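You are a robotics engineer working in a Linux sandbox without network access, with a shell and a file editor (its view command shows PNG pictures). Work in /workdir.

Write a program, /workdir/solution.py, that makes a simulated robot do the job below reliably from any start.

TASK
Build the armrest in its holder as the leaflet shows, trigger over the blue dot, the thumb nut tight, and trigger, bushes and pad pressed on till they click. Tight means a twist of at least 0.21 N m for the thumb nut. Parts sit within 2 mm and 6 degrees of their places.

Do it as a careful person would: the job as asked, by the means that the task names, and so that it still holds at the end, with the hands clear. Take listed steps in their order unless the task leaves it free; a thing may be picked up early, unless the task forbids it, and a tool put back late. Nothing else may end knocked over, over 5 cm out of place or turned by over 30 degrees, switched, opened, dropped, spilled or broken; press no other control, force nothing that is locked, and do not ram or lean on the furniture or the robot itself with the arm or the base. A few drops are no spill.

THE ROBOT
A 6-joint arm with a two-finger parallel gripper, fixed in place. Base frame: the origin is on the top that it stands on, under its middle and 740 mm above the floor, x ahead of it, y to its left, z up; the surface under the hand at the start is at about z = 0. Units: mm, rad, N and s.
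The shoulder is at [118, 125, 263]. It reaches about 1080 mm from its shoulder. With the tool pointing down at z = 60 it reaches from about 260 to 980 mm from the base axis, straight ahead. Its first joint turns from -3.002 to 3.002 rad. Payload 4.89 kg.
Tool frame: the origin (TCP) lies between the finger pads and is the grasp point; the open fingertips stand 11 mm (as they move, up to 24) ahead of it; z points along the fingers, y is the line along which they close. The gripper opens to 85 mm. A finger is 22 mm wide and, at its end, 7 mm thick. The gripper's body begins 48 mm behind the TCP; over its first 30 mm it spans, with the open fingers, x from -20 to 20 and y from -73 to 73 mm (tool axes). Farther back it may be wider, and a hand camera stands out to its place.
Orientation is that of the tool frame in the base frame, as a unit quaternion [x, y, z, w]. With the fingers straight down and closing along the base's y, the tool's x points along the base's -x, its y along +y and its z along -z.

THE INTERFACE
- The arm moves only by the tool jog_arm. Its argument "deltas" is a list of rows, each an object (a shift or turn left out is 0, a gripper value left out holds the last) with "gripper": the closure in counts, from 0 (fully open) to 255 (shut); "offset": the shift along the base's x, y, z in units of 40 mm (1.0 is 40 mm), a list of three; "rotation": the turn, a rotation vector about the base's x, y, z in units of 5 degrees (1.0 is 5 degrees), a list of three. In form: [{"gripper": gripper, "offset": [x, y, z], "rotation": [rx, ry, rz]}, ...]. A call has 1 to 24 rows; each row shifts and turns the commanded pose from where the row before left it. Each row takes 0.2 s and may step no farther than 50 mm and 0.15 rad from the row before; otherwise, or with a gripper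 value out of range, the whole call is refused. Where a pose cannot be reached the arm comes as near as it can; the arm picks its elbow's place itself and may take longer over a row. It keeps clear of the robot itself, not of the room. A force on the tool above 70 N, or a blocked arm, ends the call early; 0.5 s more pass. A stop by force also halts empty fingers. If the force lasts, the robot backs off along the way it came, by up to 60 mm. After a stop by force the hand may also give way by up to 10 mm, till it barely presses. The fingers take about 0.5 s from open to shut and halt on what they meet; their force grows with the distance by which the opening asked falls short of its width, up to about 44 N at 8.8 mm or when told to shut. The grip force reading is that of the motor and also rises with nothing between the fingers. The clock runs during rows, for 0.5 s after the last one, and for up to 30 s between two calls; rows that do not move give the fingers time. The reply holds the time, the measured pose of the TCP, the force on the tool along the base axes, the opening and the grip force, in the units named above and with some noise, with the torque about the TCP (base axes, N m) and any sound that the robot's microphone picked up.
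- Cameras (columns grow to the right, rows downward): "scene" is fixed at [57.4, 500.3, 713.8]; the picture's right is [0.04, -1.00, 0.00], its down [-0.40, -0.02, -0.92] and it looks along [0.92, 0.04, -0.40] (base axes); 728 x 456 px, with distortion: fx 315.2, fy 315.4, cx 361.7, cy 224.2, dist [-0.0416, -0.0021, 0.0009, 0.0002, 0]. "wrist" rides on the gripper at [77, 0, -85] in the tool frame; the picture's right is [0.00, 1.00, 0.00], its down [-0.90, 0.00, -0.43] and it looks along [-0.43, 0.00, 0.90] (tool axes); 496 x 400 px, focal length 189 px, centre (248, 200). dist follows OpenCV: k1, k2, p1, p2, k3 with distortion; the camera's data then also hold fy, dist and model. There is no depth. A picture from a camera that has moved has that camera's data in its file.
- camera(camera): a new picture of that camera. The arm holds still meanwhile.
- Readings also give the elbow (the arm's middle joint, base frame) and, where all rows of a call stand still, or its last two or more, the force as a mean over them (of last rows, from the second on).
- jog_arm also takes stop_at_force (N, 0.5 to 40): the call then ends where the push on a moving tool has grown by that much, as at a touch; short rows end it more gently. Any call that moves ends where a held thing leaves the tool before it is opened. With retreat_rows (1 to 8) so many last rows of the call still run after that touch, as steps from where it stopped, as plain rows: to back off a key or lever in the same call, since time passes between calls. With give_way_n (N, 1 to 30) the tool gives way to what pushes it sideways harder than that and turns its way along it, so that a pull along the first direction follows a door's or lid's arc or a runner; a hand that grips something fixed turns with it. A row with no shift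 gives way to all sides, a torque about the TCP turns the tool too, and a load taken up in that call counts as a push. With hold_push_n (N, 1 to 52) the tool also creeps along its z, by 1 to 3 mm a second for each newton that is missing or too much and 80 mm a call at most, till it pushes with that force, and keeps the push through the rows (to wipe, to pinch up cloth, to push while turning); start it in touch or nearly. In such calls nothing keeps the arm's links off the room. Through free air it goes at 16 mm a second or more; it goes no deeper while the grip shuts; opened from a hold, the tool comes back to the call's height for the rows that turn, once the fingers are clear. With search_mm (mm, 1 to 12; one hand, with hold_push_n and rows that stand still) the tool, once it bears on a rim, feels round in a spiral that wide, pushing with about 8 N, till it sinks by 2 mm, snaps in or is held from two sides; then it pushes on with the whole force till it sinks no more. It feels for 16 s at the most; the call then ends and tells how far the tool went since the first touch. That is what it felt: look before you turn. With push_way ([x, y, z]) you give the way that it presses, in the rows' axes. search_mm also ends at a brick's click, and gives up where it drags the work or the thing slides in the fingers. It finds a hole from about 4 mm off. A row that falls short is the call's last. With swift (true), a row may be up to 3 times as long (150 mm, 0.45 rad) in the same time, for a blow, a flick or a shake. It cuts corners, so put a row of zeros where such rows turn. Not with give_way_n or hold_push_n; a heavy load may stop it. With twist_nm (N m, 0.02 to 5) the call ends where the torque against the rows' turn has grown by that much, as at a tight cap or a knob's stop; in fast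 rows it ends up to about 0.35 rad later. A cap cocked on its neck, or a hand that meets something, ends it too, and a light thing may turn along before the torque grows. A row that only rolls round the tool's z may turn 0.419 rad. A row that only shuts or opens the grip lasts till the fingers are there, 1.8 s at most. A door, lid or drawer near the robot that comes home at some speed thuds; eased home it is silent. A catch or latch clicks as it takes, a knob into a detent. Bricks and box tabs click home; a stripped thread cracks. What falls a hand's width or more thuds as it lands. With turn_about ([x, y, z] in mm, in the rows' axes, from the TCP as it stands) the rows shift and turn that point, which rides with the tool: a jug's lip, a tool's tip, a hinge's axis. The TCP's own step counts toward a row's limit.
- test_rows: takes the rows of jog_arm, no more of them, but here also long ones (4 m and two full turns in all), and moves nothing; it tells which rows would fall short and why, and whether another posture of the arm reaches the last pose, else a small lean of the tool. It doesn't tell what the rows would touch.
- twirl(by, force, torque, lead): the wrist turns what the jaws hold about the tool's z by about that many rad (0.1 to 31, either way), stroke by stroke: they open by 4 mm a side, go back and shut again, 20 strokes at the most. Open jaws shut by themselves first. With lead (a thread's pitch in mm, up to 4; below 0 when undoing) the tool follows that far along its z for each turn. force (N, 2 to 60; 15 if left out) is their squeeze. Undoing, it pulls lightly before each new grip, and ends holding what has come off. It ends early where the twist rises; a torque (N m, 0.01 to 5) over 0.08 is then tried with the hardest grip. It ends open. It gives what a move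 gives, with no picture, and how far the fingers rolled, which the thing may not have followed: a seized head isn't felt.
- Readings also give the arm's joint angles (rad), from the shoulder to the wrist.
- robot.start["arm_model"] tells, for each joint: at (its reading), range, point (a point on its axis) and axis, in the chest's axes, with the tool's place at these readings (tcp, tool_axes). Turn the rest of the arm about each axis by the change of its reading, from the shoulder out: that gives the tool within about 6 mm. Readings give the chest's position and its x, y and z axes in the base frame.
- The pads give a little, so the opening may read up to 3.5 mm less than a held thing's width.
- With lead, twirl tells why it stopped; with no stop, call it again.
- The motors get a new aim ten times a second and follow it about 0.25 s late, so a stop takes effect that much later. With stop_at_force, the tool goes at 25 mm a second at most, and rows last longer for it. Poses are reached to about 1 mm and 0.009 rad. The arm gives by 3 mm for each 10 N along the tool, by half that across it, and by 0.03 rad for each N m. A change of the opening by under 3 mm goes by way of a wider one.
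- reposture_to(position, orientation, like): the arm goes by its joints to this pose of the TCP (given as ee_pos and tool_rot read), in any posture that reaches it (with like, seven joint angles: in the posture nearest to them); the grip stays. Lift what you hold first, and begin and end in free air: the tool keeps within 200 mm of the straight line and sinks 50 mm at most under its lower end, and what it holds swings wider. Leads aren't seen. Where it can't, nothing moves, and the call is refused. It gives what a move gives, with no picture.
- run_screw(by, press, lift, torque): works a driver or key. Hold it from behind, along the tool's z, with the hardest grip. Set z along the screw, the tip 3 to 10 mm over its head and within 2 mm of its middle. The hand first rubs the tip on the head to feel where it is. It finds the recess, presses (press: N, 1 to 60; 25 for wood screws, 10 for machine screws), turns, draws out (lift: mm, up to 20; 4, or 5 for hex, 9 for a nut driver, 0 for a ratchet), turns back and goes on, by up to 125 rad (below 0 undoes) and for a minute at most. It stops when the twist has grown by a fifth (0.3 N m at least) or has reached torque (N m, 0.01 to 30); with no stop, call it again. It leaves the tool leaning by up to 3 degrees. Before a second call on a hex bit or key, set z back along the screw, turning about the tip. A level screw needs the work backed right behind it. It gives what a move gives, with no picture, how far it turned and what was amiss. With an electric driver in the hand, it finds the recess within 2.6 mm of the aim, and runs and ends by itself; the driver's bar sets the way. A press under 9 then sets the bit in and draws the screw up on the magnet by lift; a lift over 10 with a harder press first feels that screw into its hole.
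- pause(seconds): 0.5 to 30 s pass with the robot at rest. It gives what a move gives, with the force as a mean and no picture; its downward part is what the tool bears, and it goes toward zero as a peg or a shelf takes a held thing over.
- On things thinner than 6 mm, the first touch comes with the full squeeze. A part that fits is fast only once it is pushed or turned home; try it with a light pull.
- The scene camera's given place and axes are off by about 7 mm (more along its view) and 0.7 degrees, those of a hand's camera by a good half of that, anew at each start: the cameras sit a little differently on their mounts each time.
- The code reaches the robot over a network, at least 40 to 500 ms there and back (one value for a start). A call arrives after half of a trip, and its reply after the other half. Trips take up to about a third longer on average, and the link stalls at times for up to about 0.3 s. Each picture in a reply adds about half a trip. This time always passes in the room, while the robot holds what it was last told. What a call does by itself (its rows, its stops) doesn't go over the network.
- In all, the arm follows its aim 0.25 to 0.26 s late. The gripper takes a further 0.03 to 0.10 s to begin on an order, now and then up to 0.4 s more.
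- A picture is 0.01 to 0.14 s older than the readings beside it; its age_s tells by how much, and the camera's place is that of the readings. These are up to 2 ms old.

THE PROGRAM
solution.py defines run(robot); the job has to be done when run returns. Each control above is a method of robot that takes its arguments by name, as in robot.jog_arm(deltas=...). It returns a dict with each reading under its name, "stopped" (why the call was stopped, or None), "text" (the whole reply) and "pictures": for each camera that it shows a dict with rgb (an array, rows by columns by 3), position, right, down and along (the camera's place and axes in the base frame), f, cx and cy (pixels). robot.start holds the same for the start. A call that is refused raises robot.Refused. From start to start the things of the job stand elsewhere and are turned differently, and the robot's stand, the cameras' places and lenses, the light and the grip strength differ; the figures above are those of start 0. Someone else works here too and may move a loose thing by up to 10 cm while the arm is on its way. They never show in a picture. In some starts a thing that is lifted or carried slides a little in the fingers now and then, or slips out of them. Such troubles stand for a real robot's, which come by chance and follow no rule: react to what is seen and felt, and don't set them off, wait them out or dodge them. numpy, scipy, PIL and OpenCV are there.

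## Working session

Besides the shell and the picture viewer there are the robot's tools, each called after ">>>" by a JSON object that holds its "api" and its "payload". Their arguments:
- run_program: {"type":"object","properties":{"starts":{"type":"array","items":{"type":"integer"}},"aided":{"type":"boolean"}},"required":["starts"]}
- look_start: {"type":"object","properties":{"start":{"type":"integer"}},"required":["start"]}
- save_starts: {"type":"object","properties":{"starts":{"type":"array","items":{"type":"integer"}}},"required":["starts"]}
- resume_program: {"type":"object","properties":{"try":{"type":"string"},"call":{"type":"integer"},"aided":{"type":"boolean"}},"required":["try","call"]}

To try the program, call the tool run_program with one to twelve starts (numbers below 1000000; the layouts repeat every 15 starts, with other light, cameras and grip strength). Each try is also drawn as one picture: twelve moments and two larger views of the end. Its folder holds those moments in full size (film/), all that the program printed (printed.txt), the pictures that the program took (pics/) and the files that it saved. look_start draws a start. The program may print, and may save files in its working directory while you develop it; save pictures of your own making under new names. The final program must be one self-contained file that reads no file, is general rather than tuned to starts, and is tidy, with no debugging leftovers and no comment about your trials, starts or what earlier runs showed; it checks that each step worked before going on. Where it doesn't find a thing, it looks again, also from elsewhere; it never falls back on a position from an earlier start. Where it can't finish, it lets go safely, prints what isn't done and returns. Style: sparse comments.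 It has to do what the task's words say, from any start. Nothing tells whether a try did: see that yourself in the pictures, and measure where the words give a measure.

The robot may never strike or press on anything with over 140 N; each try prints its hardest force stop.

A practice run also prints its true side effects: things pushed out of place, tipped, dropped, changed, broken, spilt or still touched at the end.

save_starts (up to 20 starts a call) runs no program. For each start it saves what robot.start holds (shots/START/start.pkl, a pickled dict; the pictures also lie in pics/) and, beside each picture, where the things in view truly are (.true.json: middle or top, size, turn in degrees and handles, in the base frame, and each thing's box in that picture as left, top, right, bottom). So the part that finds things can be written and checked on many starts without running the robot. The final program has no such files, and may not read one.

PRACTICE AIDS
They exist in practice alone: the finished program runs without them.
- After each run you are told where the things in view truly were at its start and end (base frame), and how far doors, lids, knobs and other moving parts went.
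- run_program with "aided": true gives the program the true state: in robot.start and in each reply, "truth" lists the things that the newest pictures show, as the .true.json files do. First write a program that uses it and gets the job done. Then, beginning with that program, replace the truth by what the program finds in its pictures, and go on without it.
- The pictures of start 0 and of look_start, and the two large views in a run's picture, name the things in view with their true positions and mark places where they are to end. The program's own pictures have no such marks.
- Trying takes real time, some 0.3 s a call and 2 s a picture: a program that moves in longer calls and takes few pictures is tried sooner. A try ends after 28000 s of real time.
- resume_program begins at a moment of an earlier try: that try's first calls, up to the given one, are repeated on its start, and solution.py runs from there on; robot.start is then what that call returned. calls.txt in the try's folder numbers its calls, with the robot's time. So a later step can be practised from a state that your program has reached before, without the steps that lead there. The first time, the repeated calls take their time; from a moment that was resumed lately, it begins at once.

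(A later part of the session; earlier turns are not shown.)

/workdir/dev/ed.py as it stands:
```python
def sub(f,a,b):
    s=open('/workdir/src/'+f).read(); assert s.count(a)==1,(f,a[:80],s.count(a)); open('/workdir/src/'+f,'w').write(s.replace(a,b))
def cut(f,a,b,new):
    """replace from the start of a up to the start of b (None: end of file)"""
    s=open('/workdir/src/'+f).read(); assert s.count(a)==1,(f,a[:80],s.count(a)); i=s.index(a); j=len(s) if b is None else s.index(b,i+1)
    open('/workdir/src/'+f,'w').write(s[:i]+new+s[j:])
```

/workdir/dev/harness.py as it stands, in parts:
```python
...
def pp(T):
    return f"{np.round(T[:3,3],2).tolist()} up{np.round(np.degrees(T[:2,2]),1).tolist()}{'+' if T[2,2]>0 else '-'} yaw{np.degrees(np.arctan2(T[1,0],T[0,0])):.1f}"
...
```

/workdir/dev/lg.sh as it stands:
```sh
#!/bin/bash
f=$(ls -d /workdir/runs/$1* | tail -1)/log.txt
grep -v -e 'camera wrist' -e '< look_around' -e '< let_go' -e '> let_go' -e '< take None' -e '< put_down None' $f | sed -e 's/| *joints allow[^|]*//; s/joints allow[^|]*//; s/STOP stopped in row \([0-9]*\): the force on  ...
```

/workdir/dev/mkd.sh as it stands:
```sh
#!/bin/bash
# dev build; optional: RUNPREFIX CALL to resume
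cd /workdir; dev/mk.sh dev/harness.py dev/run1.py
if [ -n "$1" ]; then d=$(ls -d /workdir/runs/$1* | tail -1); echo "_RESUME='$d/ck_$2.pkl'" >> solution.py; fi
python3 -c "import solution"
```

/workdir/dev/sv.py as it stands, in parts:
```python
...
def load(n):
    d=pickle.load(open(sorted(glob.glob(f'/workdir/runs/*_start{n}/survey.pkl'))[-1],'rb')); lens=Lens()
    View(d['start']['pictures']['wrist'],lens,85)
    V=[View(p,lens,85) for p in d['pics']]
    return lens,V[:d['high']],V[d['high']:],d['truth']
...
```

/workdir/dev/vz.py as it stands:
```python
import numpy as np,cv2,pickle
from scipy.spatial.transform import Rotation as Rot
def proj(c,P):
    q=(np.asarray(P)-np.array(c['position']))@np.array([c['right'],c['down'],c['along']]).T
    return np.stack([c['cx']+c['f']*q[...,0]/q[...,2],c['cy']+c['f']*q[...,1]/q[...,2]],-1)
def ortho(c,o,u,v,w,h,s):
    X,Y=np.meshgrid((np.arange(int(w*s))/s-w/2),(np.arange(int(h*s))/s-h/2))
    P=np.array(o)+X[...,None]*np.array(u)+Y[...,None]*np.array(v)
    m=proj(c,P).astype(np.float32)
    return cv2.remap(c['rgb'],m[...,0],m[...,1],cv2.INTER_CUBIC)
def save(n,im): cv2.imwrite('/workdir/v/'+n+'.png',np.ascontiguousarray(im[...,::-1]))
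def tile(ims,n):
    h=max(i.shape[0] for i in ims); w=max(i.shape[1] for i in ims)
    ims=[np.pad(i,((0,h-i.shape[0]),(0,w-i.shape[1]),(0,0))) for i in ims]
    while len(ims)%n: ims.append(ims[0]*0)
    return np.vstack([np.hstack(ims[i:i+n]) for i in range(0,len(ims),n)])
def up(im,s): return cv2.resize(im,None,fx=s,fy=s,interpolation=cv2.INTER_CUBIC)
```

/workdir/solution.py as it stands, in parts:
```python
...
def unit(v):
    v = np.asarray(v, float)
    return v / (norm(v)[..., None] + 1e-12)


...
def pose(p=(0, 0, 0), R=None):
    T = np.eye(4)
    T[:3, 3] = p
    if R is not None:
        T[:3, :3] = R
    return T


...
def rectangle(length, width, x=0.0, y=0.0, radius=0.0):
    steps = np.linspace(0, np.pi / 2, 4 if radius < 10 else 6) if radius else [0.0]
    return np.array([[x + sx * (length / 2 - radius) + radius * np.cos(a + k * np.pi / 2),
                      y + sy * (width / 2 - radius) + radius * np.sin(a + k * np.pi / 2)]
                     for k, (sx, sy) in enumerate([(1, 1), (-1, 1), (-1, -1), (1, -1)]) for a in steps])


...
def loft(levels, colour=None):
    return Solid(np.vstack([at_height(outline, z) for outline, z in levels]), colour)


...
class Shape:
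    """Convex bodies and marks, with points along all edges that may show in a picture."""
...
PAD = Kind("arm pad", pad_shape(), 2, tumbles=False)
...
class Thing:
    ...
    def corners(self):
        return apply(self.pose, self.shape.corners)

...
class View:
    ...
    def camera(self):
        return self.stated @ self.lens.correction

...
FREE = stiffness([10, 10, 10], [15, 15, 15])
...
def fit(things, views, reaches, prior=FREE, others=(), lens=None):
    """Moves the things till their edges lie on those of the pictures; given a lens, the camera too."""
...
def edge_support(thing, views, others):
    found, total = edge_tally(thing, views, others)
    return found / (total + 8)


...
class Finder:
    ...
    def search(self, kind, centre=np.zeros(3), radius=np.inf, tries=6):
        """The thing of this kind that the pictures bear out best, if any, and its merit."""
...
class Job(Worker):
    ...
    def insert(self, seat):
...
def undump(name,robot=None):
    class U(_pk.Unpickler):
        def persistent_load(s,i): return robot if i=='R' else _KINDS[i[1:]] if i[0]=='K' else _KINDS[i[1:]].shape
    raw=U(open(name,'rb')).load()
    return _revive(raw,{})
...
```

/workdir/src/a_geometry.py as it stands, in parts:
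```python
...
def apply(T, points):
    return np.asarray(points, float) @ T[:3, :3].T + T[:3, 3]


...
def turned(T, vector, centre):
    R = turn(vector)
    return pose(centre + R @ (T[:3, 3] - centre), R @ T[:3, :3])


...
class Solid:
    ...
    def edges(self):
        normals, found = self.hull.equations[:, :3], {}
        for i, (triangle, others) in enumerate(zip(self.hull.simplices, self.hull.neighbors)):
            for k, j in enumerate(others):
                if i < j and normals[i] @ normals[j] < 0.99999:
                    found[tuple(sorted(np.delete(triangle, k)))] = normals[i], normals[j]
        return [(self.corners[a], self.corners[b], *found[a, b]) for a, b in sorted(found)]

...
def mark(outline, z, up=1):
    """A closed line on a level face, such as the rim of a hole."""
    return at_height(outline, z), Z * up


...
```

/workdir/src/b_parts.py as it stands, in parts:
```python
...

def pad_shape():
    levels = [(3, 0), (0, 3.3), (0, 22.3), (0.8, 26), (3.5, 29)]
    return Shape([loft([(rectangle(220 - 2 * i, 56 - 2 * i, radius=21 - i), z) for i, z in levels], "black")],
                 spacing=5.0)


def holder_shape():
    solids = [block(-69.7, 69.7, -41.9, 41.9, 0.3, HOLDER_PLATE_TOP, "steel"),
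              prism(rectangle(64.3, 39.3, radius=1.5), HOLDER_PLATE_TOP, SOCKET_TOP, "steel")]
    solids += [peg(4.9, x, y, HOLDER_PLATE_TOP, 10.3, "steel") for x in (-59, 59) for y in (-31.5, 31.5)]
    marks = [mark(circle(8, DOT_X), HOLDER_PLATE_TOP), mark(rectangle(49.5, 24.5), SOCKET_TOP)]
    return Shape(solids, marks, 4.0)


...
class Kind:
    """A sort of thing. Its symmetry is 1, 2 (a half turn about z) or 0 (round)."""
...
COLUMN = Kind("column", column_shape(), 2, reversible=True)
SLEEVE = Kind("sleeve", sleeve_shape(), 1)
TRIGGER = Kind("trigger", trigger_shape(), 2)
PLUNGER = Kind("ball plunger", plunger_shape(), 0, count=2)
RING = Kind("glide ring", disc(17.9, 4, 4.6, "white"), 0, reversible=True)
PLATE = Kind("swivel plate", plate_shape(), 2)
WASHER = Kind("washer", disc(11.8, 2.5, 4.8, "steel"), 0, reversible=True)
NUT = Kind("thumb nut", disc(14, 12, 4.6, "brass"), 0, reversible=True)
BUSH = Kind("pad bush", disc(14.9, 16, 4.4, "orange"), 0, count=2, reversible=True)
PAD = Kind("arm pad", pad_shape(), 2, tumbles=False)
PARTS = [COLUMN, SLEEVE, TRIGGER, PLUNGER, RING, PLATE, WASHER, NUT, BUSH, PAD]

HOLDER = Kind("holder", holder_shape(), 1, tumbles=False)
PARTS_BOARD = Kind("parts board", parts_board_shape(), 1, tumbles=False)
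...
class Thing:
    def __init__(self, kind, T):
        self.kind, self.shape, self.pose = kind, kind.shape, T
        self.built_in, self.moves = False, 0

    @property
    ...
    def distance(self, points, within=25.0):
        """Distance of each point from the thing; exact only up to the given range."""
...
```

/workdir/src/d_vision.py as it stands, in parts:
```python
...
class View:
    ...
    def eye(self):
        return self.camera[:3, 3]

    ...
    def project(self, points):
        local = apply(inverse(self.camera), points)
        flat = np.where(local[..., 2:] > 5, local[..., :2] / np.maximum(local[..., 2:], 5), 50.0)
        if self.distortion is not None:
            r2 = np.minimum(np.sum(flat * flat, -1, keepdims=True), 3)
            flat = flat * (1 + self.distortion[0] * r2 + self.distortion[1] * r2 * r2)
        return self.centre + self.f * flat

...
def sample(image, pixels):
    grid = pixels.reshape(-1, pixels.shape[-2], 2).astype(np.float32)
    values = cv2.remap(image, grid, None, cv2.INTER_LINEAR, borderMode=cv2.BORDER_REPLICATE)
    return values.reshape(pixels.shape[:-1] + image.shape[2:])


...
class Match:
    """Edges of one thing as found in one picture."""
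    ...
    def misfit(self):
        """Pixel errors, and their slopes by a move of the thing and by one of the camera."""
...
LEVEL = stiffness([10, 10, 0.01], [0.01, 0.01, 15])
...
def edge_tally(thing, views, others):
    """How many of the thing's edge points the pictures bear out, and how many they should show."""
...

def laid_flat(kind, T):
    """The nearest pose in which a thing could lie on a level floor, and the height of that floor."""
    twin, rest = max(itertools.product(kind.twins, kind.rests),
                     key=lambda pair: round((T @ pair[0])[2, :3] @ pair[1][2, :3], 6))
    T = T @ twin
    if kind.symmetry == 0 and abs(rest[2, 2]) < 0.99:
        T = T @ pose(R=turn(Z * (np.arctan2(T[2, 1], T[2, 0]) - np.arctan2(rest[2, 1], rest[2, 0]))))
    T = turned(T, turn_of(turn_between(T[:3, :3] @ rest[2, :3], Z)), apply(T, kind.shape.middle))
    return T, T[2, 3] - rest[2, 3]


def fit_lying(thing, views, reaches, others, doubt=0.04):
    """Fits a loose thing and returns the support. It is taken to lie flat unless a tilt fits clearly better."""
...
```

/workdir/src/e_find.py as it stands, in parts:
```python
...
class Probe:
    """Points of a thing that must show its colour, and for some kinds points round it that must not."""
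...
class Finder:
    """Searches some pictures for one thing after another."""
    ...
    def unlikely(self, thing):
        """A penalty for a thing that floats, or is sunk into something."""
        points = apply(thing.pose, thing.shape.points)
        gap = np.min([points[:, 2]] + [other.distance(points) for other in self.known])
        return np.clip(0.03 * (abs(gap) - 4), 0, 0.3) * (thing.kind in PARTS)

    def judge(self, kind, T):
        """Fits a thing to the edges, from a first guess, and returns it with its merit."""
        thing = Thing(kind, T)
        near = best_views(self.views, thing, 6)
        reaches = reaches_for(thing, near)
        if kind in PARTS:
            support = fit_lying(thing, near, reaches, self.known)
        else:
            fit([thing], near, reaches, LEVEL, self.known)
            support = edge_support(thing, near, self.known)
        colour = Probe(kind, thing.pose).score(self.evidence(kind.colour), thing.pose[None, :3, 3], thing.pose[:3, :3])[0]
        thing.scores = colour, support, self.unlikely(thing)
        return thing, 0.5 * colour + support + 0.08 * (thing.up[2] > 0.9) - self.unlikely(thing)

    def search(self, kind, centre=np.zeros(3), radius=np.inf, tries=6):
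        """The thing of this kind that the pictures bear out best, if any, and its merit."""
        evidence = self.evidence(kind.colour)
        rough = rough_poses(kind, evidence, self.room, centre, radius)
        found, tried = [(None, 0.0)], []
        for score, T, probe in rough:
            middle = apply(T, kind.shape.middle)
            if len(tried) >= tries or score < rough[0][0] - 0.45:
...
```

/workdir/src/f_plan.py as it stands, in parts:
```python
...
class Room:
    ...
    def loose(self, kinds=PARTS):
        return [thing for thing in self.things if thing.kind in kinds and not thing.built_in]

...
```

View /workdir/v/a.png

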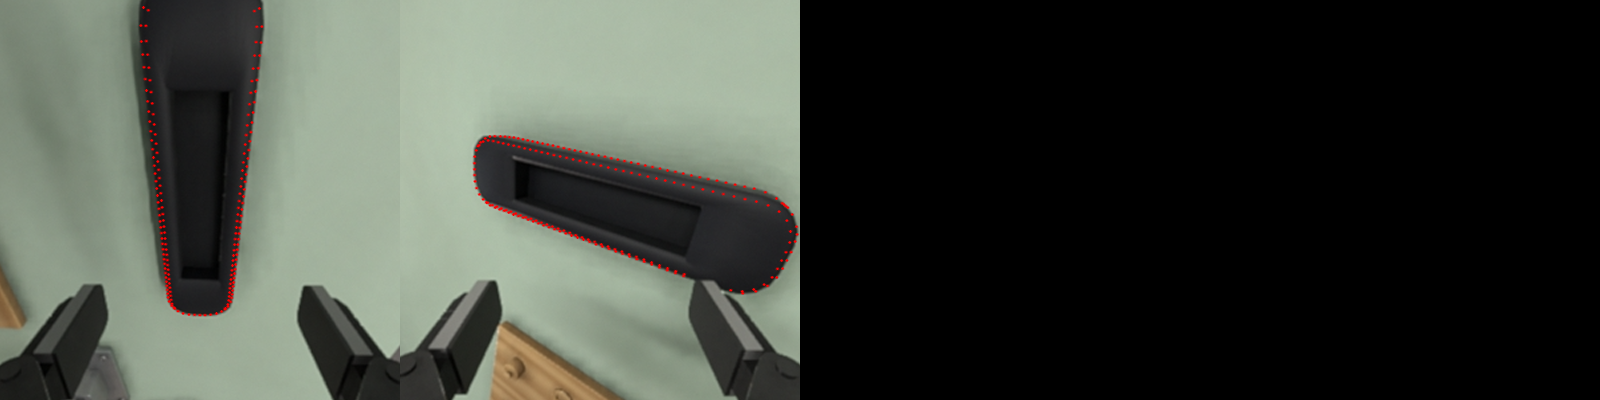

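```bash
cd /workdir && cat > dev/rp.py <<'E'
# helpers to replay logged looks
import sys,glob,json,re,os; sys.path.insert(0,'/workdir'); sys.path.insert(0,'/workdir/dev')
import solution as S
from solution import *
from vz import save,tile,up,ortho
S.log=lambda *a:None
def loadview(f,lens,width=85.4):
    j=json.load(open(f[:-4]+'.json')); j['rgb']=cv2.imread(f)[...,::-1].copy(); return View(j,lens,width)
class Run:
    def __init__(s,prefix):
        s.d=sorted(glob.glob('/workdir/runs/'+prefix+'*'))[-1]+'/'; s.lines=open(s.d+'log.txt').read().split('\n')
        fs=sorted(glob.glob(s.d+'pics/*_wrist.png'),key=lambda f:int(f.split('/')[-1].split('_')[0]))
        s.cams=[]; w=85.4
        for i,l in enumerate(s.lines):
            m=re.search(r' w([\d.]+) gf',l)
            if m: w=float(m.group(1))
            m=re.match(r'#(\d+) camera',l)
            if m: s.cams.append((i,int(m.group(1)),w))
        s.files=fs[len(fs)-len(s.cams):]
        s.cks=sorted(int(re.search(r'ck_(\d+)',f).group(1)) for f in glob.glob(s.d+'ck_*.pkl'))
    def state(s,call=0):
        c=[k for k in s.cks if k<=call] or s.cks[:1]
        return undump(s.d+f'ck_{c[-1]}.pkl')
    def views_before(s,line,n,lens):
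        idx=[k for k,c in enumerate(s.cams) if c[0]<line][-n:]
        return [loadview(s.files[k],lens,s.cams[k][2]) for k in idx]
    def events(s,pat):
        call=0
        for i,l in enumerate(s.lines):
            m=re.match(r'#(\d+)',l)
            if m: call=int(m.group(1))
            if re.search(pat,l): yield i,call,l
def parse_pose(l):
    m=re.search(r'(\[[^\]]*\]) up(\[[^\]]*\])([+-]) yaw([-\d.]+)',l)
    p=eval(m.group(1)); u=np.radians(eval(m.group(2))); z=np.r_[u,(1 if m.group(3)=='+' else -1)*np.sqrt(max(0,1-u@u))]
    a=np.radians(float(m.group(4))); h=np.array([np.cos(a),np.sin(a),0])
    x=unit(h-Z*(h@z)/z[2]) if abs(z[2])>1e-3 else h
    return pose(p,np.column_stack([x,np.cross(z,x),z]))
E
cat > dev/r2.py <<'E'
from rp import *
import pickle
data=[]
for n in (30,31,32,34,35,36,39):
    r=Run(f'026_start{n}'); lens=r.state().lens
    ev=list(r.events(r'< recognise True <arm pad'))
    for i,c,l in (ev if n!=36 else ev[:1]+ev[2:6]+ev[-1:]):
        data.append((n,c,parse_pose(l),r.views_before(i,2,lens)))
def shape(top,bot,cr,h,L=220,W=56,bot_h=None):
    lv=[(bot*(1-np.sin(a)),bot*(1-np.cos(a))) for a in np.linspace(0,np.pi/2,4)]+[(top*(1-np.cos(a)),h-top*(1-np.sin(a))) for a in np.linspace(0,np.pi/2,4)]
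    return Shape([loft([(rectangle(L-2*i,W-2*i,radius=max(10.1,cr-i)),z) for i,z in lv],'black')],spacing=5.)
def score(sh,sel):
    out=[]
    for n,c,T,vs in sel:
        t=Thing(PAD,T); t.shape=sh; fit([t],vs,(4,3,2),FREE); out.append((edge_support(t,vs,[]),t.corners[:,2].min()))
    return np.array(out)
print([(n,c) for n,c,_,_ in data])
print(score(PAD.shape,data).round(2).T)
ups=[d for d in data if d[0]!=36]
for p in [(7,4,21,29),(10,4,21,29),(5,4,21,29),(7,7,21,29),(7,2,21,29),(7,4,24,29),(7,4,18,29),(10,10,21,29),(7,4,21,27),(7,4,21,29,219,55),(7,4,21,29,221,57)]:
    s=score(shape(*p),data); print(p,s[:,0].mean().round(3),s[:,0].round(2),s[:,1].round(1))
ims=[]
for n,c,T,vs in data:
    if n==36 and 450<c<700:
        for v in vs:
            cam=dict(position=v.eye,right=v.camera[:3,0],down=v.camera[:3,1],along=v.camera[:3,2],cx=v.centre[0],cy=v.centre[1],f=v.f,rgb=v.rgb)
            ims.append(np.clip(ortho(cam,np.r_[T[:2,3],29],T[:3,0]*[1,1,0],np.cross(T[:3,0],Z),240,70,3).astype(float)*3,0,255).astype(np.uint8))
save('a',tile(ims,2))
E
cd dev && python3 r2.py
```

```text
[(30, 39), (30, 63), (30, 67), (31, 41), (31, 83), (32, 147), (32, 179), (32, 201), (32, 223), (32, 245), (32, 267), (32, 289), (32, 311), (32, 333), (32, 355), (32, 377), (32, 405), (32, 614), (32, 618), (34, 47), (34, 58), (34, 450), (35, 73), (35, 462), (36, 41), (36, 458), (36, 462), (36, 540), (36, 616), (36, 1006), (39, 437)]
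[[ 0.67  0.67  0.67  0.68  0.61  0.52  0.48  0.43  0.43  0.44  0.44  0.45
   0.44  0.43  0.44  0.44  0.5   0.58  0.49  0.67  0.67  0.56  0.51  0.52
   0.62  0.63  0.64  0.5   0.49  0.52  0.52]
 [ 0.57 -1.84 -1.89  8.51  8.62 -2.6  -1.93 -2.66 -2.79 -2.49 -2.54 -2.97
  -2.69 -2.47 -2.74 -2.79 -2.85  0.15 -0.03 -3.   -2.14 -3.62  8.07 -3.46
  -1.92 -1.36 -3.3   1.43  1.31 -5.04 -3.87]]
(7, 4, 21, 29) 0.732 [0.92 0.92 0.9  0.89 0.86 0.63 0.61 0.57 0.57 0.58 0.59 0.59 0.58 0.58
 0.59 0.58 0.61 0.74 0.63 0.88 0.87 0.79 0.68 0.81 0.85 0.85 0.82 0.82
 0.81 0.79 0.78] [-0.9 -0.9 -0.9 10.1  9.6 -0.6 -0.8 -1.1 -1.4 -1.3 -1.2 -1.6 -1.3 -1.2
 -1.4 -1.4 -0.8  0.9  1.3 -1.8 -1.  -2.   9.1 -2.9 -2.5 -2.6 -2.4  1.1
  1.2 -4.1 -2.1]
(10, 4, 21, 29) 0.724 [0.86 0.9  0.92 0.83 0.86 0.74 0.64 0.56 0.57 0.56 0.57 0.57 0.56 0.54
 0.55 0.57 0.74 0.77 0.57 0.76 0.83 0.76 0.69 0.84 0.88 0.84 0.83 0.76
 0.75 0.86 0.78] [ 2.   1.9  1.9 10.8 11.2  0.   0.1  0.8  0.4  0.6  0.6  0.3  0.4  0.5
  0.2  0.5 -0.1  1.7  2.1 -0.1  0.1  0.  10.7 -0.8 -0.4  0.8  1.2  3.2
  3.3 -2.  -0.9]
(5, 4, 21, 29) 0.684 [0.88 0.87 0.84 0.87 0.82 0.54 0.58 0.48 0.49 0.5  0.51 0.51 0.52 0.51
 0.53 0.49 0.53 0.76 0.62 0.88 0.74 0.77 0.66 0.75 0.79 0.83 0.82 0.85
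 0.83 0.69 0.73] [-2.9 -2.8 -2.8  8.   8.2 -1.6 -1.4 -2.4 -2.6 -2.4 -2.5 -2.5 -2.5 -2.5
 -2.6 -2.7 -1.7 -0.4  0.8 -3.3 -1.8 -3.4  7.4 -5.  -4.4 -4.7 -4.4 -0.3
 -0.2 -5.9 -4.3]
(7, 7, 21, 29) 0.723 [0.81 0.87 0.88 0.83 0.85 0.72 0.64 0.57 0.58 0.58 0.59 0.59 0.58 0.57
 0.58 0.59 0.7  0.73 0.59 0.8  0.83 0.72 0.65 0.78 0.84 0.87 0.86 0.83
 0.82 0.8  0.75] [ 0.2  0.4  0.4  8.8  8.9 -0.4 -0.5 -0.4 -0.6 -0.6 -0.3 -0.9 -0.7 -0.2
 -0.6 -0.5 -0.7  0.5  1.5 -1.5 -0.9 -2.2  8.1 -3.3 -2.  -0.5 -0.2  0.6
  0.7 -3.7 -3.2]
(7, 2, 21, 29) 0.706 [0.86 0.88 0.85 0.86 0.82 0.6  0.61 0.53 0.54 0.54 0.56 0.55 0.56 0.55
 0.57 0.55 0.64 0.75 0.65 0.87 0.77 0.79 0.66 0.75 0.81 0.83 0.8  0.81
 0.8  0.77 0.73] [-2.1 -2.2 -2.2  8.7  8.7 -1.  -0.9 -1.7 -2.  -1.7 -1.9 -2.2 -1.9 -1.6
 -2.  -1.9 -1.8  0.5  0.8 -2.6 -1.4 -2.1  8.8 -3.8 -3.3 -4.2 -4.1  1.4
  1.3 -4.3 -3.6]
(7, 4, 24, 29) 0.67 [0.81 0.83 0.83 0.8  0.76 0.6  0.62 0.54 0.55 0.56 0.57 0.55 0.56 0.55
 0.56 0.56 0.57 0.7  0.67 0.75 0.77 0.69 0.6  0.75 0.75 0.74 0.76 0.74
 0.75 0.61 0.69] [-0.8 -0.7 -0.8 10.   9.8 -0.6 -0.9 -0.6 -0.6 -0.5 -0.3 -0.8 -0.5 -0.3
 -0.5 -0.5 -0.8  1.1  1.7 -1.1 -1.  -2.5  8.9 -2.1 -2.2 -3.  -2.2  1.6
  1.7 -4.  -2.1]
(7, 4, 18, 29) 0.677 [0.8  0.78 0.76 0.8  0.76 0.65 0.55 0.51 0.53 0.53 0.54 0.54 0.55 0.54
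 0.55 0.53 0.64 0.72 0.55 0.84 0.76 0.74 0.6  0.67 0.79 0.83 0.83 0.78
 0.76 0.82 0.71] [-1.1 -1.1 -1.2  9.1  9.  -1.4 -0.8 -1.7 -2.  -1.9 -1.7 -2.1 -2.  -1.6
 -2.  -1.8 -1.5  1.1  1.  -2.4 -1.2 -3.2  7.8 -3.9 -3.4 -3.3 -2.7  0.5
  0.5 -4.9 -2.7]
(10, 10, 21, 29) 0.611 [0.61 0.62 0.63 0.59 0.67 0.73 0.58 0.46 0.47 0.45 0.46 0.45 0.44 0.45
 0.43 0.47 0.72 0.55 0.47 0.64 0.7  0.69 0.67 0.74 0.71 0.81 0.76 0.69
 0.71 0.87 0.69] [ 2.1  2.2  2.3  8.  10.6 -1.4 -0.4  0.4 -0.7 -0.5 -0.4 -0.2 -0.7 -0.7
 -1.1 -0.4 -1.5  3.6  2.5 -2.2 -0.6  0.   8.2 -3.2 -0.1  1.   2.   3.1
  3.1 -1.6 -3. ]
(7, 4, 21, 27) 0.738 [0.87 0.91 0.91 0.85 0.86 0.72 0.64 0.59 0.59 0.59 0.6  0.6  0.6  0.58
 0.59 0.6  0.72 0.77 0.58 0.81 0.84 0.75 0.68 0.81 0.86 0.87 0.85 0.83
 0.82 0.8  0.78] [ 1.9  1.9  1.9 10.8 11.1  1.3  1.2  1.4  1.2  1.3  1.4  0.9  1.1  1.5
  1.1  1.3  1.   2.2  3.4 -0.   0.8  0.  10.7 -1.1 -0.2  0.8  1.2  2.7
  2.8 -1.9 -1. ]
(7, 4, 21, 29, 219, 55) 0.713 [0.76 0.83 0.85 0.84 0.83 0.74 0.63 0.56 0.57 0.57 0.58 0.58 0.56 0.56
 0.57 0.57 0.73 0.74 0.61 0.77 0.85 0.74 0.72 0.86 0.83 0.79 0.83 0.7
 0.7  0.88 0.73] [ 0.9  0.6  0.6  9.8  9.7 -0.6 -1.  -0.1 -0.3 -0.2 -0.  -0.5 -0.1 -0.1
 -0.2 -0.3 -0.8  0.5  1.6 -0.9 -0.6 -1.2  9.6 -1.6 -0.7 -0.6 -0.2  2.1
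  2.3 -2.2 -2.1]
(7, 4, 21, 29, 221, 57) 0.669 [0.82 0.79 0.76 0.85 0.75 0.58 0.54 0.51 0.52 0.53 0.54 0.54 0.55 0.54
 0.56 0.53 0.55 0.74 0.62 0.89 0.73 0.72 0.63 0.64 0.7  0.84 0.84 0.83
 0.82 0.56 0.72] [-2.9 -2.5 -2.5  8.   8.1 -1.  -0.9 -2.3 -2.6 -2.4 -2.4 -2.7 -2.5 -2.2
 -2.5 -2.6 -1.4  0.4  1.1 -2.8 -1.7 -3.4  7.6 -4.9 -3.3 -4.7 -4.1 -0.5
 -0.6 -7.  -4.1]
```

View /workdir/v/a.png

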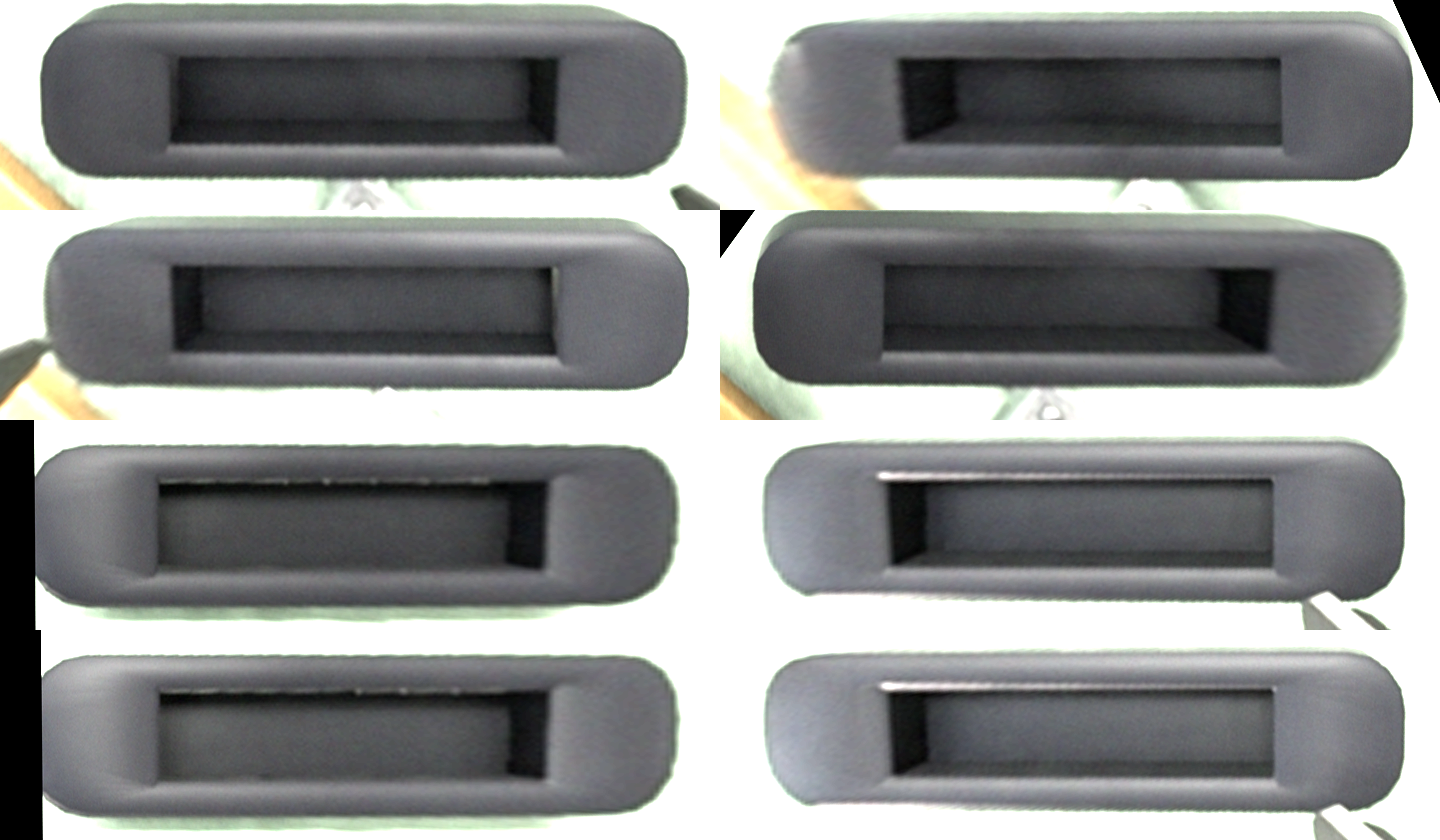

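```bash
cd /workdir && cat dev/ed.py && dev/lg.sh 026_start32 140 | grep -v '^#' | sed -n '/recognise True <arm pad/,$p' | head -40
```

```text
def sub(f,a,b):
    s=open('/workdir/src/'+f).read(); assert s.count(a)==1,(f,a[:80],s.count(a)); open('/workdir/src/'+f,'w').write(s.replace(a,b))
def cut(f,a,b,new):
    """replace from the start of a up to the start of b (None: end of file)"""
    s=open('/workdir/src/'+f).read(); assert s.count(a)==1,(f,a[:80],s.count(a)); i=s.index(a); j=len(s) if b is None else s.index(b,i+1)
    open('/workdir/src/'+f,'w').write(s[:i]+new+s[j:])
< recognise True <arm pad [1076.79,292.63,5.96] up[1.1,6.7]+ yaw139.1> support 0.50
< study [2] cpu1
< plan_aside None 
> clear_way <arm pad [1076.79,292.63,5.96] up[1.1,6.7]+ yaw139.1> [1077.1,294.3,20.4] function 0
< plan_aside None 
< plan_aside None 
< clear_way False 
> drag <arm pad [1076.79,292.63,5.96] up[1.1,6.7]+ yaw139.1>
< drag False 
> clear_way <arm pad [1076.79,292.63,5.96] up[1.1,6.7]+ yaw139.1> [1077.1,294.3,20.4] function 0
> set_aside <sleeve [873.67,270.21,26.01] up[55.7,-10.4]+ yaw77.5>
> study <sleeve [873.67,270.21,26.01] up[55.7,-10.4]+ yaw77.5>
< recognise True <sleeve [873.48,269.9,25.41] up[55.7,-10.3]+ yaw77.5> support 0.66 cpu1
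< study [2] cpu2
< plan_aside Plan(c10.8 w8 pt[0,0,102] tcp[-15.1,8.7,106.7] lean46/37 open26.0/26.0 goal[650.59,375.97,22.05] up[33,27.7]+ yaw40.0) cpu1
> take <sleeve [873.48,269.9,25.41] up[55.7,-10.3]+ yaw77.5> Plan(c10.8 w8 pt[0,0,102] tcp[-15.1,8.7,106.7] lean46/37 open26.0/26.0 goal[650
> put_down [650.59,375.97,22.05] up[33,27.7]+ yaw40.0
> lose <sleeve [832,299.84,133.69] up[55.5,-3]+ yaw81.1> [889.3,318.5,138.1]
< lose None 
! put_down SETBACK the sleeve slipped out of the fingers
! set_aside SETBACK the sleeve slipped out of the fingers
! clear_way SETBACK the sleeve slipped out of the fingers
! set_aside SETBACK the sleeve slipped out of the fingers
! clear_site SETBACK the sleeve slipped out of the fingers
! try_step SETBACK the sleeve slipped out of the fingers
> recover 
< recover None 
> try_step seat(column,0)
> seek sleeve
< recognise True <sleeve [942.07,318.64,21.73] up[40.6,-36]+ yaw-127.9> support 0.64 cpu1
< seek <sleeve [942.07,318.64,21.73] up[40.6,-36]+ yaw-127.9> cpu3
> clear_site 
< plan_aside Plan(c0.4 w12 pt[0,0,8] tcp[0,0,28.6] lean0/0 open30.0/30.0 goal[264,464,0.2] yaw40.0) 
< plan_aside Plan(c0.0 w12 pt[0,0,8] tcp[0,0,28.6] lean0/0 open30.0/30.0 goal[414,434,0.2] yaw40.0) 
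< plan_aside Plan(c0.0 w12 pt[0,0,8] tcp[0,0,28.6] lean0/0 open30.0/30.0 goal[414,434,0.2] yaw40.0) 
< plan_aside Plan(c0.0 w12 pt[0,0,8] tcp[0,0,28.6] lean0/0 open30.0/30.0 goal[414,434,0.2] yaw40.0) 
< plan_aside Plan(c0.0 w30 pt[0,0,8] tcp[0,0,27.3] lean0/0 open48.0/48.0 goal[414,434,0.3] yaw40.0) 
< plan_aside Plan(c0.0 w30 pt[0,0,8] tcp[0,0,27.3] lean0/0 open48.0/48.0 goal[414,434,0.3] yaw40.0) 
< plan_aside Plan(c9.4 w57.5 pt[0,0,45] tcp[0,-10.9,47.9] lean11/75 open75.5/75.5 goal[377.95,401.8,0.5] yaw20.0) cpu1
< plan_aside Plan(c9.3 w57.5 pt[0,0,45] tcp[0,-10.9,47.9] lean11/75 open75.5/75.5 goal[677.95,401.8,0.5] yaw20.0) 
```

```bash
cd /workdir && cp -r src src_026 && python3 - <<'E'
import sys; sys.path.insert(0,'/workdir/dev')
from ed import *
cut('b_parts.py','def pad_shape():','def holder_shape():','''def pad_shape():
    steps = np.linspace(0, np.pi / 2, 4)
    levels = [(4.5 * (1 - np.sin(a)), 4.5 * (1 - np.cos(a))) for a in steps]
    levels += [(8 * (1 - np.cos(a)), 21 + 8 * np.sin(a)) for a in steps]
    body = loft([(rectangle(220 - 2 * i, 56 - 2 * i, radius=21 - i), z) for i, z in levels], "black")
    return Shape([body], [mark(rectangle(130, 30), 0, -1)], 5.0)


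''')
sub('b_parts.py','PAD = Kind("arm pad", pad_shape(), 2, tumbles=False)','PAD = Kind("arm pad", pad_shape(), 2)')
sub('b_parts.py','''PARTS = [COLUMN, SLEEVE, TRIGGER, PLUNGER, RING, PLATE, WASHER, NUT, BUSH, PAD]
''','''PARTS = [COLUMN, SLEEVE, TRIGGER, PLUNGER, RING, PLATE, WASHER, NUT, BUSH, PAD]
SLABS = [PLATE, PAD]
''')
sub('b_parts.py','''        self.built_in, self.moves = False, 0
''','''        self.built_in, self.moves, self.grips_tried = False, 0, []
''')
sub('d_vision.py','''def laid_flat(kind, T):''','''def likeliest(thing, poses, views, others):
    """Gives the thing that one of the poses which accounts for the most edges."""
    surplus = []
    for thing.pose in poses:
        found, total = edge_tally(thing, views, others)
        surplus.append(found - 0.3 * total)
    thing.pose = poses[np.argmax(surplus)]


def laid_flat(kind, T):''')
sub('e_find.py','''        if kind in PARTS:
            support = fit_lying(thing, near, reaches, self.known)
        else:
            fit([thing], near, reaches, LEVEL, self.known)
            support = edge_support(thing, near, self.known)
        colour = Probe(kind, thing.pose).score(self.evidence(kind.colour), thing.pose[None, :3, 3], thing.pose[:3, :3])[0]
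        thing.scores = colour, support, self.unlikely(thing)
        return thing, 0.5 * colour + support + 0.08 * (thing.up[2] > 0.9) - self.unlikely(thing)
''','''        if kind in PARTS:
            support = fit_lying(thing, near, reaches, self.known)
        else:
            fit([thing], near, reaches, LEVEL, self.known)
            support = edge_support(thing, near, self.known)
        if kind in SLABS and support > 0.25:
            over = Thing(kind, thing.pose @ turned(np.eye(4), X * np.pi, kind.shape.solids[0].middle))
            support = max(support, fit_lying(over, near, reaches[-2:], self.known))
            likeliest(thing, [thing.pose, over.pose], near, self.known)
        T = thing.pose
        colour = Probe(kind, T).score(self.evidence(kind.colour), T[None, :3, 3], T[:3, :3])[0]
        if kind is WASHER and any(other.kind in (PLATE, HOLDER) and other.distance(thing.corners).min() < 3
                                  for other in self.known):
            colour = max(colour, 0.5)
        return thing, 0.5 * colour + support + 0.08 * (thing.up[2] > 0.9) - self.unlikely(thing)
''')
E
dev/mkd.sh; cat > dev/r3.py <<'E'
from rp import *
print([pp(r) for r in PAD.rests]); print([pp(r) for r in PLATE.rests]); print([pp(r) for r in SLEEVE.rests])
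for n in (30,31,32,33,34,35,36,39):
    r=Run(f'026_start{n}'); out=[]
    for kind in SLABS:
      ev=list(r.events(r'< recognise True <'+kind.name))
      for i,c,l in ev[:3]+ev[3::3]:
        w=r.state(c); vs=r.views_before(i,2,w.lens); T=parse_pose(l); res=[]
        F=Finder(vs,w.room,w.room.loose([kind]))
        t,m=F.judge(kind,T)
        o=Thing(kind,t.pose@turned(np.eye(4),X*np.pi,kind.shape.solids[0].middle)); fit_lying(o,vs,(3,2),F.known)
        s=[(lambda f,t:f-.3*t)(*edge_tally(x,vs,F.known)) for x in (t,o)]
        out.append(f"{kind.name[:3]}{c}{'+' if T[2,2]>0 else '-'}>{'+' if t.up[2]>0 else '-'} m{m:.2f} {s[0]:.0f}/{s[1]:.0f}")
    print(n,' | '.join(out))
E
cd dev && python3 r3.py
```

```text
['[0.0, 0.0, 0.0] up[-0.0, -0.0]+ yaw0.0', '[0.0, 14.5, 28.0] up[0.0, -57.3]+ yaw0.0', '[-0.0, -0.0, 29.0] up[0.0, 0.0]- yaw-61.9']
['[0.0, 0.0, -0.2] up[-0.0, -0.0]+ yaw0.0', '[0.0, 3.82, 22.0] up[0.0, -57.3]+ yaw0.0', '[0.0, 1.94, 17.2] up[0.0, -29.1]- yaw0.0', '[-0.0, -0.0, 17.6] up[0.0, 0.0]- yaw-61.9']
['[-6.44, 0.0, -0.0] up[-0.0, -0.0]+ yaw0.0', '[-43.61, 0.0, 21.55] up[43.0, 0.0]+ yaw0.0', '[49.74, 0.0, 28.01] up[-55.9, 0.0]+ yaw0.0', '[-6.44, 52.28, 16.61] up[0.0, -57.1]+ yaw0.0', '[-6.44, -52.28, 16.61] up[0.0, 57.1]+ yaw0.0', '[32.35, 0.0, 97.67] up[-29.3, -0.0]- yaw180.0']
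30 swi89->+ m1.12 213/178 | swi124->+ m1.08 212/177 | swi174->+ m1.07 206/168 | arm39+>+ m1.33 132/86 | arm63+>+ m1.35 142/98 | arm67+>+ m1.34 142/98
31 swi298+>+ m1.25 232/196 | swi329+>+ m1.10 232/195 | swi364+>+ m1.05 216/180 | swi394+>+ m1.09 231/196 | swi476+>+ m1.08 240/204 | swi566+>+ m1.05 217/180 | swi659+>+ m1.07 224/186 | arm41+>+ m1.30 129/87 | arm83+>+ m1.25 120/75
32 swi642+>+ m1.24 197/160 | swi680+>+ m1.02 197/164 | swi684+>+ m1.07 170/136 | swi707->- m1.22 184/163 | swi756->- m1.20 202/179 | swi799->- m1.12 134/114 | swi865->- m1.10 143/122 | arm147+>+ m1.11 90/33 | arm179+>+ m1.01 78/34 | arm201+>+ m0.91 65/25 | arm223+>+ m0.90 66/25 | arm289+>+ m0.95 69/28 | arm355+>+ m0.92 66/29 | arm614+>+ m1.22 103/64
33 swi90+>+ m1.34 238/203 | swi113+>+ m1.27 208/179 | swi128+>+ m1.23 184/156 | swi329+>+ m1.16 194/153 | swi420+>+ m1.17 243/205
34 swi277+>+ m1.19 197/162 | arm47+>+ m1.22 120/87 | arm58+>+ m1.29 129/74 | arm450+>+ m1.20 102/48
35 swi298+>+ m1.15 198/165 | arm73+>+ m1.04 84/40 | arm462+>+ m1.21 110/74
36 swi267+>+ m1.09 171/144 | arm41+>+ m1.27 126/72 | arm434+>+ m1.28 128/72 | arm458+>- m1.19 130/124 | arm462+>+ m1.23 117/114 | arm691+>- m1.20 155/109 | arm926+>- m1.20 142/107
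39 swi265+>+ m1.25 251/190 | arm437+>+ m1.23 109/60
```

```bash
cd /workdir && cat > dev/r4.py <<'E'
from rp import *
r=Run('026_start36')
for i,c,l in r.events(r'< recognise True <arm pad'):
    w=r.state(c); vs=r.views_before(i,2,w.lens); T=parse_pose(l)
    t=Thing(PAD,T); fit_lying(t,vs,(4,3,2),[]); o=Thing(PAD,t.pose@turned(np.eye(4),X*np.pi,PAD.shape.middle)); s=fit_lying(o,vs,(4,3,2),[])
    out=[]
    for v in vs:
        m=Match(o,v,[],2.5); rec=np.abs(PAD.shape.points[m.index,2])<.01; rec&=np.abs(PAD.shape.points[m.index,0])<66; rec&=np.abs(PAD.shape.points[m.index,1])<16
        e=m.misfit()[0]; out.append(f'n{rec.sum()} str{m.strength[rec].mean():.2f} err{np.abs(e[rec]).mean():.2f}')
        g=v.smooth.mean(2); xs=np.linspace(-55,55,12)
        val=lambda y:sample(g,v.project(apply(o.pose,[[x,s*y,0] for x in xs for s in(-1,1)]))[None])[0]
        out.append(f'in{np.median(val(10)):.0f} out{np.median(val(19)):.0f} ratio{np.median(val(10)/val(19)):.2f}')
    print(c,f'{s:.2f}',pp(o.pose),out)
E
cd dev && python3 r4.py
```

```text
41 0.47 [1012.57, 413.76, 33.35] up[2.4, -5.1]- yaw65.9 ['n64 str0.01 err0.86', 'in38 out37 ratio1.02', 'n64 str0.00 err0.81', 'in41 out43 ratio0.95']
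434 0.50 [473.82, 422.55, 24.93] up[0.0, 0.0]- yaw20.0 ['n64 str0.02 err0.96', 'in41 out42 ratio1.00', 'n64 str0.02 err0.94', 'in46 out39 ratio1.13']
458 0.67 [718.14, 281.65, 29.0] up[0.0, -0.0]- yaw35.3 ['n64 str0.85 err0.86', 'in15 out33 ratio0.45', 'n64 str0.98 err0.82', 'in17 out33 ratio0.54']
462 0.62 [718.04, 281.46, 29.0] up[0.0, -0.0]- yaw35.4 ['n64 str0.95 err0.91', 'in19 out37 ratio0.44', 'n64 str0.82 err0.95', 'in16 out31 ratio0.46']
540 0.72 [537.63, 359.53, 29.0] up[0.0, 0.0]- yaw-0.3 ['n64 str0.87 err1.08', 'in13 out35 ratio0.45', 'n64 str0.99 err0.45', 'in21 out43 ratio0.45']
616 0.72 [533.39, 360.61, 29.0] up[0.0, 0.0]- yaw-0.1 ['n64 str0.89 err1.16', 'in15 out41 ratio0.48', 'n64 str0.99 err0.44', 'in23 out48 ratio0.47']
691 0.77 [534.69, 361.77, 29.0] up[0.0, 0.0]- yaw-0.1 ['n64 str0.87 err0.93', 'in14 out36 ratio0.47', 'n64 str0.99 err0.35', 'in22 out44 ratio0.47']
768 0.69 [531.6, 359.65, 28.42] up[0.2, 2.1]- yaw-0.3 ['n64 str0.87 err0.69', 'in17 out36 ratio0.55', 'n64 str0.99 err0.77', 'in20 out42 ratio0.45']
847 0.77 [532.81, 360.99, 29.0] up[0.0, 0.0]- yaw0.2 ['n64 str0.87 err0.93', 'in15 out36 ratio0.50', 'n64 str0.99 err0.36', 'in20 out42 ratio0.44']
926 0.69 [533.41, 360.73, 28.43] up[0.3, 2.4]- yaw-0.2 ['n64 str0.90 err0.70', 'in19 out41 ratio0.55', 'n64 str0.99 err0.80', 'in19 out42 ratio0.45']
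1002 0.48 [593.61, 303.2, 25.51] up[0.0, 0.0]- yaw15.6 ['n64 str0.07 err0.79', 'in54 out43 ratio1.23', 'n64 str0.02 err0.81', 'in29 out32 ratio0.94']
1006 0.48 [593.69, 303.41, 23.33] up[0.0, -0.0]- yaw15.7 ['n64 str0.01 err0.98', 'in41 out39 ratio1.04', 'n64 str0.03 err0.85', 'in39 out40 ratio1.08']
```

```bash
cd /workdir && cat > dev/r4.py <<'E'
from rp import *
r=Run('026_start36'); data=[]
for i,c,l in r.events(r'< recognise True <arm pad'):
    if 450<c<800: w=r.state(c); data.append((parse_pose(l)@turned(np.eye(4),X*np.pi,PAD.shape.middle),r.views_before(i,2,w.lens)))
body=PAD.shape.solids[0]
for L,W,z in [(130,30,0),(131,31,0),(132,32,0),(130,29,0),(129,29,0),(128,29,0),(129,28,0),(130,30,1),(130,30,2),(130,29,1),(131,30,2),(130,30,3)]:
    sh=Shape([body],[mark(rectangle(L,W),z,-1)],5.); sh.hides=lambda p,e:np.zeros(len(p),bool); out=[]
    for T,vs in data:
        t=Thing(PAD,T); t.shape=sh; t.pose=laid_flat(PAD,T)[0]; fit([t],vs,(4,3,2),FREE); out.append((edge_support(t,vs,[]),t.pose[2,3]))
    print(L,W,z,np.round(out,2).T.tolist())
E
cd dev && python3 r4.py
```

```text
130 30 0 [[0.78, 0.76, 0.75, 0.75, 0.79, 0.73], [27.58, 27.35, 28.41, 28.32, 28.58, 28.33]]
131 31 0 [[0.7, 0.67, 0.71, 0.71, 0.73, 0.71], [27.76, 27.7, 28.61, 28.6, 28.8, 28.52]]
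132 32 0 [[0.66, 0.64, 0.66, 0.64, 0.66, 0.66], [28.29, 28.25, 28.86, 28.86, 29.03, 28.77]]
130 29 0 [[0.81, 0.79, 0.75, 0.74, 0.77, 0.74], [27.82, 27.49, 28.64, 28.62, 28.87, 28.58]]
129 29 0 [[0.81, 0.79, 0.75, 0.75, 0.77, 0.75], [27.96, 27.5, 28.61, 28.6, 28.86, 28.49]]
128 29 0 [[0.8, 0.78, 0.75, 0.75, 0.77, 0.75], [28.01, 27.65, 28.69, 28.67, 28.92, 28.53]]
129 28 0 [[0.74, 0.73, 0.72, 0.7, 0.72, 0.72], [28.19, 27.82, 28.98, 28.9, 29.11, 28.87]]
130 30 1 [[0.83, 0.8, 0.8, 0.81, 0.83, 0.79], [28.02, 27.95, 28.65, 28.57, 28.85, 28.49]]
130 30 2 [[0.85, 0.82, 0.83, 0.83, 0.85, 0.83], [28.55, 28.75, 28.93, 28.92, 29.12, 28.83]]
130 29 1 [[0.81, 0.78, 0.77, 0.76, 0.78, 0.77], [28.28, 28.23, 28.91, 28.85, 29.08, 28.78]]
131 30 2 [[0.85, 0.82, 0.82, 0.82, 0.84, 0.81], [28.55, 28.72, 28.88, 28.82, 29.04, 28.75]]
130 30 3 [[0.82, 0.8, 0.82, 0.82, 0.83, 0.82], [29.02, 29.33, 29.24, 29.27, 29.39, 29.17]]
```

```bash
cd /workdir && cat > dev/r4.py <<'E'
from rp import *
data=[]
for n in (30,31,32,34,35,36,39):
    r=Run(f'026_start{n}'); lens=r.state().lens
    for i,c,l in r.events(r'< recognise True <arm pad'):
        if n==32 and 200<c<600 or n==36 and 600<c<1000: continue
        T=parse_pose(l); f=n==36 and 450<c<1000
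        data.append((f,T@turned(np.eye(4),X*np.pi,PAD.shape.middle) if f else T,r.views_before(i,2,lens)))
def shape(tw,th,bw,bh,cr=21,h=29):
    st=np.linspace(0,np.pi/2,4)
    lv=[(bw*(1-np.sin(a)),bh*(1-np.cos(a))) for a in st]+[(tw*(1-np.cos(a)),h-th*(1-np.sin(a))) for a in st]
    return Shape([loft([(rectangle(220-2*i,56-2*i,radius=max(10.1,cr-i)),z) for i,z in lv],'black')],[mark(rectangle(130,30),0,-1)],5.)
fl=np.array([d[0] for d in data])
for p in [(8,8,4.5,4.5),(9,9,3,3),(10,10,3,3),(10,10,2,2),(8,10,3,3),(10,10,4,2.5),(10,12,3,3),(7,10,4,3),(10,10,5,3),(10,8,4,2.5),(10,10,3,3,22)]:
    sh=shape(*p); out=[]
    for f,T,vs in data:
        t=Thing(PAD,T); t.shape=sh; fit([t],vs,(4,3,2),FREE); z=t.corners[:,2].min(); out.append((edge_support(t,vs,[]),z-12*(z>6)))
    o=np.array(out); print(p,'up',o[~fl].mean(0).round(2),o[~fl,1].std().round(2),'down',o[fl].mean(0).round(2))
E
cd dev && python3 r4.py
```

```text
(8, 8, 4.5, 4.5) up [ 0.81 -0.97] 1.2 down [ 0.76 -2.25]
(9, 9, 3, 3) up [ 0.81 -0.52] 1.14 down [ 0.82 -2.73]
(10, 10, 3, 3) up [0.81 0.07] 1.09 down [ 0.83 -2.55]
(10, 10, 2, 2) up [ 0.81 -0.07] 1.05 down [ 0.84 -3.14]
(8, 10, 3, 3) up [ 0.81 -0.63] 1.11 down [ 0.82 -2.71]
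(10, 10, 4, 2.5) up [0.81 0.1 ] 1.16 down [ 0.83 -2.61]
(10, 12, 3, 3) up [0.78 0.48] 1.28 down [ 0.83 -2.4 ]
(7, 10, 4, 3) up [ 0.8  -0.97] 1.16 down [ 0.8 -2.7]
(10, 10, 5, 3) up [0.81 0.15] 1.23 down [ 0.81 -2.25]
(10, 8, 4, 2.5) up [ 0.81 -0.58] 1.27 down [ 0.8  -2.92]
(10, 10, 3, 3, 22) up [0.79 0.17] 1.12 down [ 0.81 -2.41]
```

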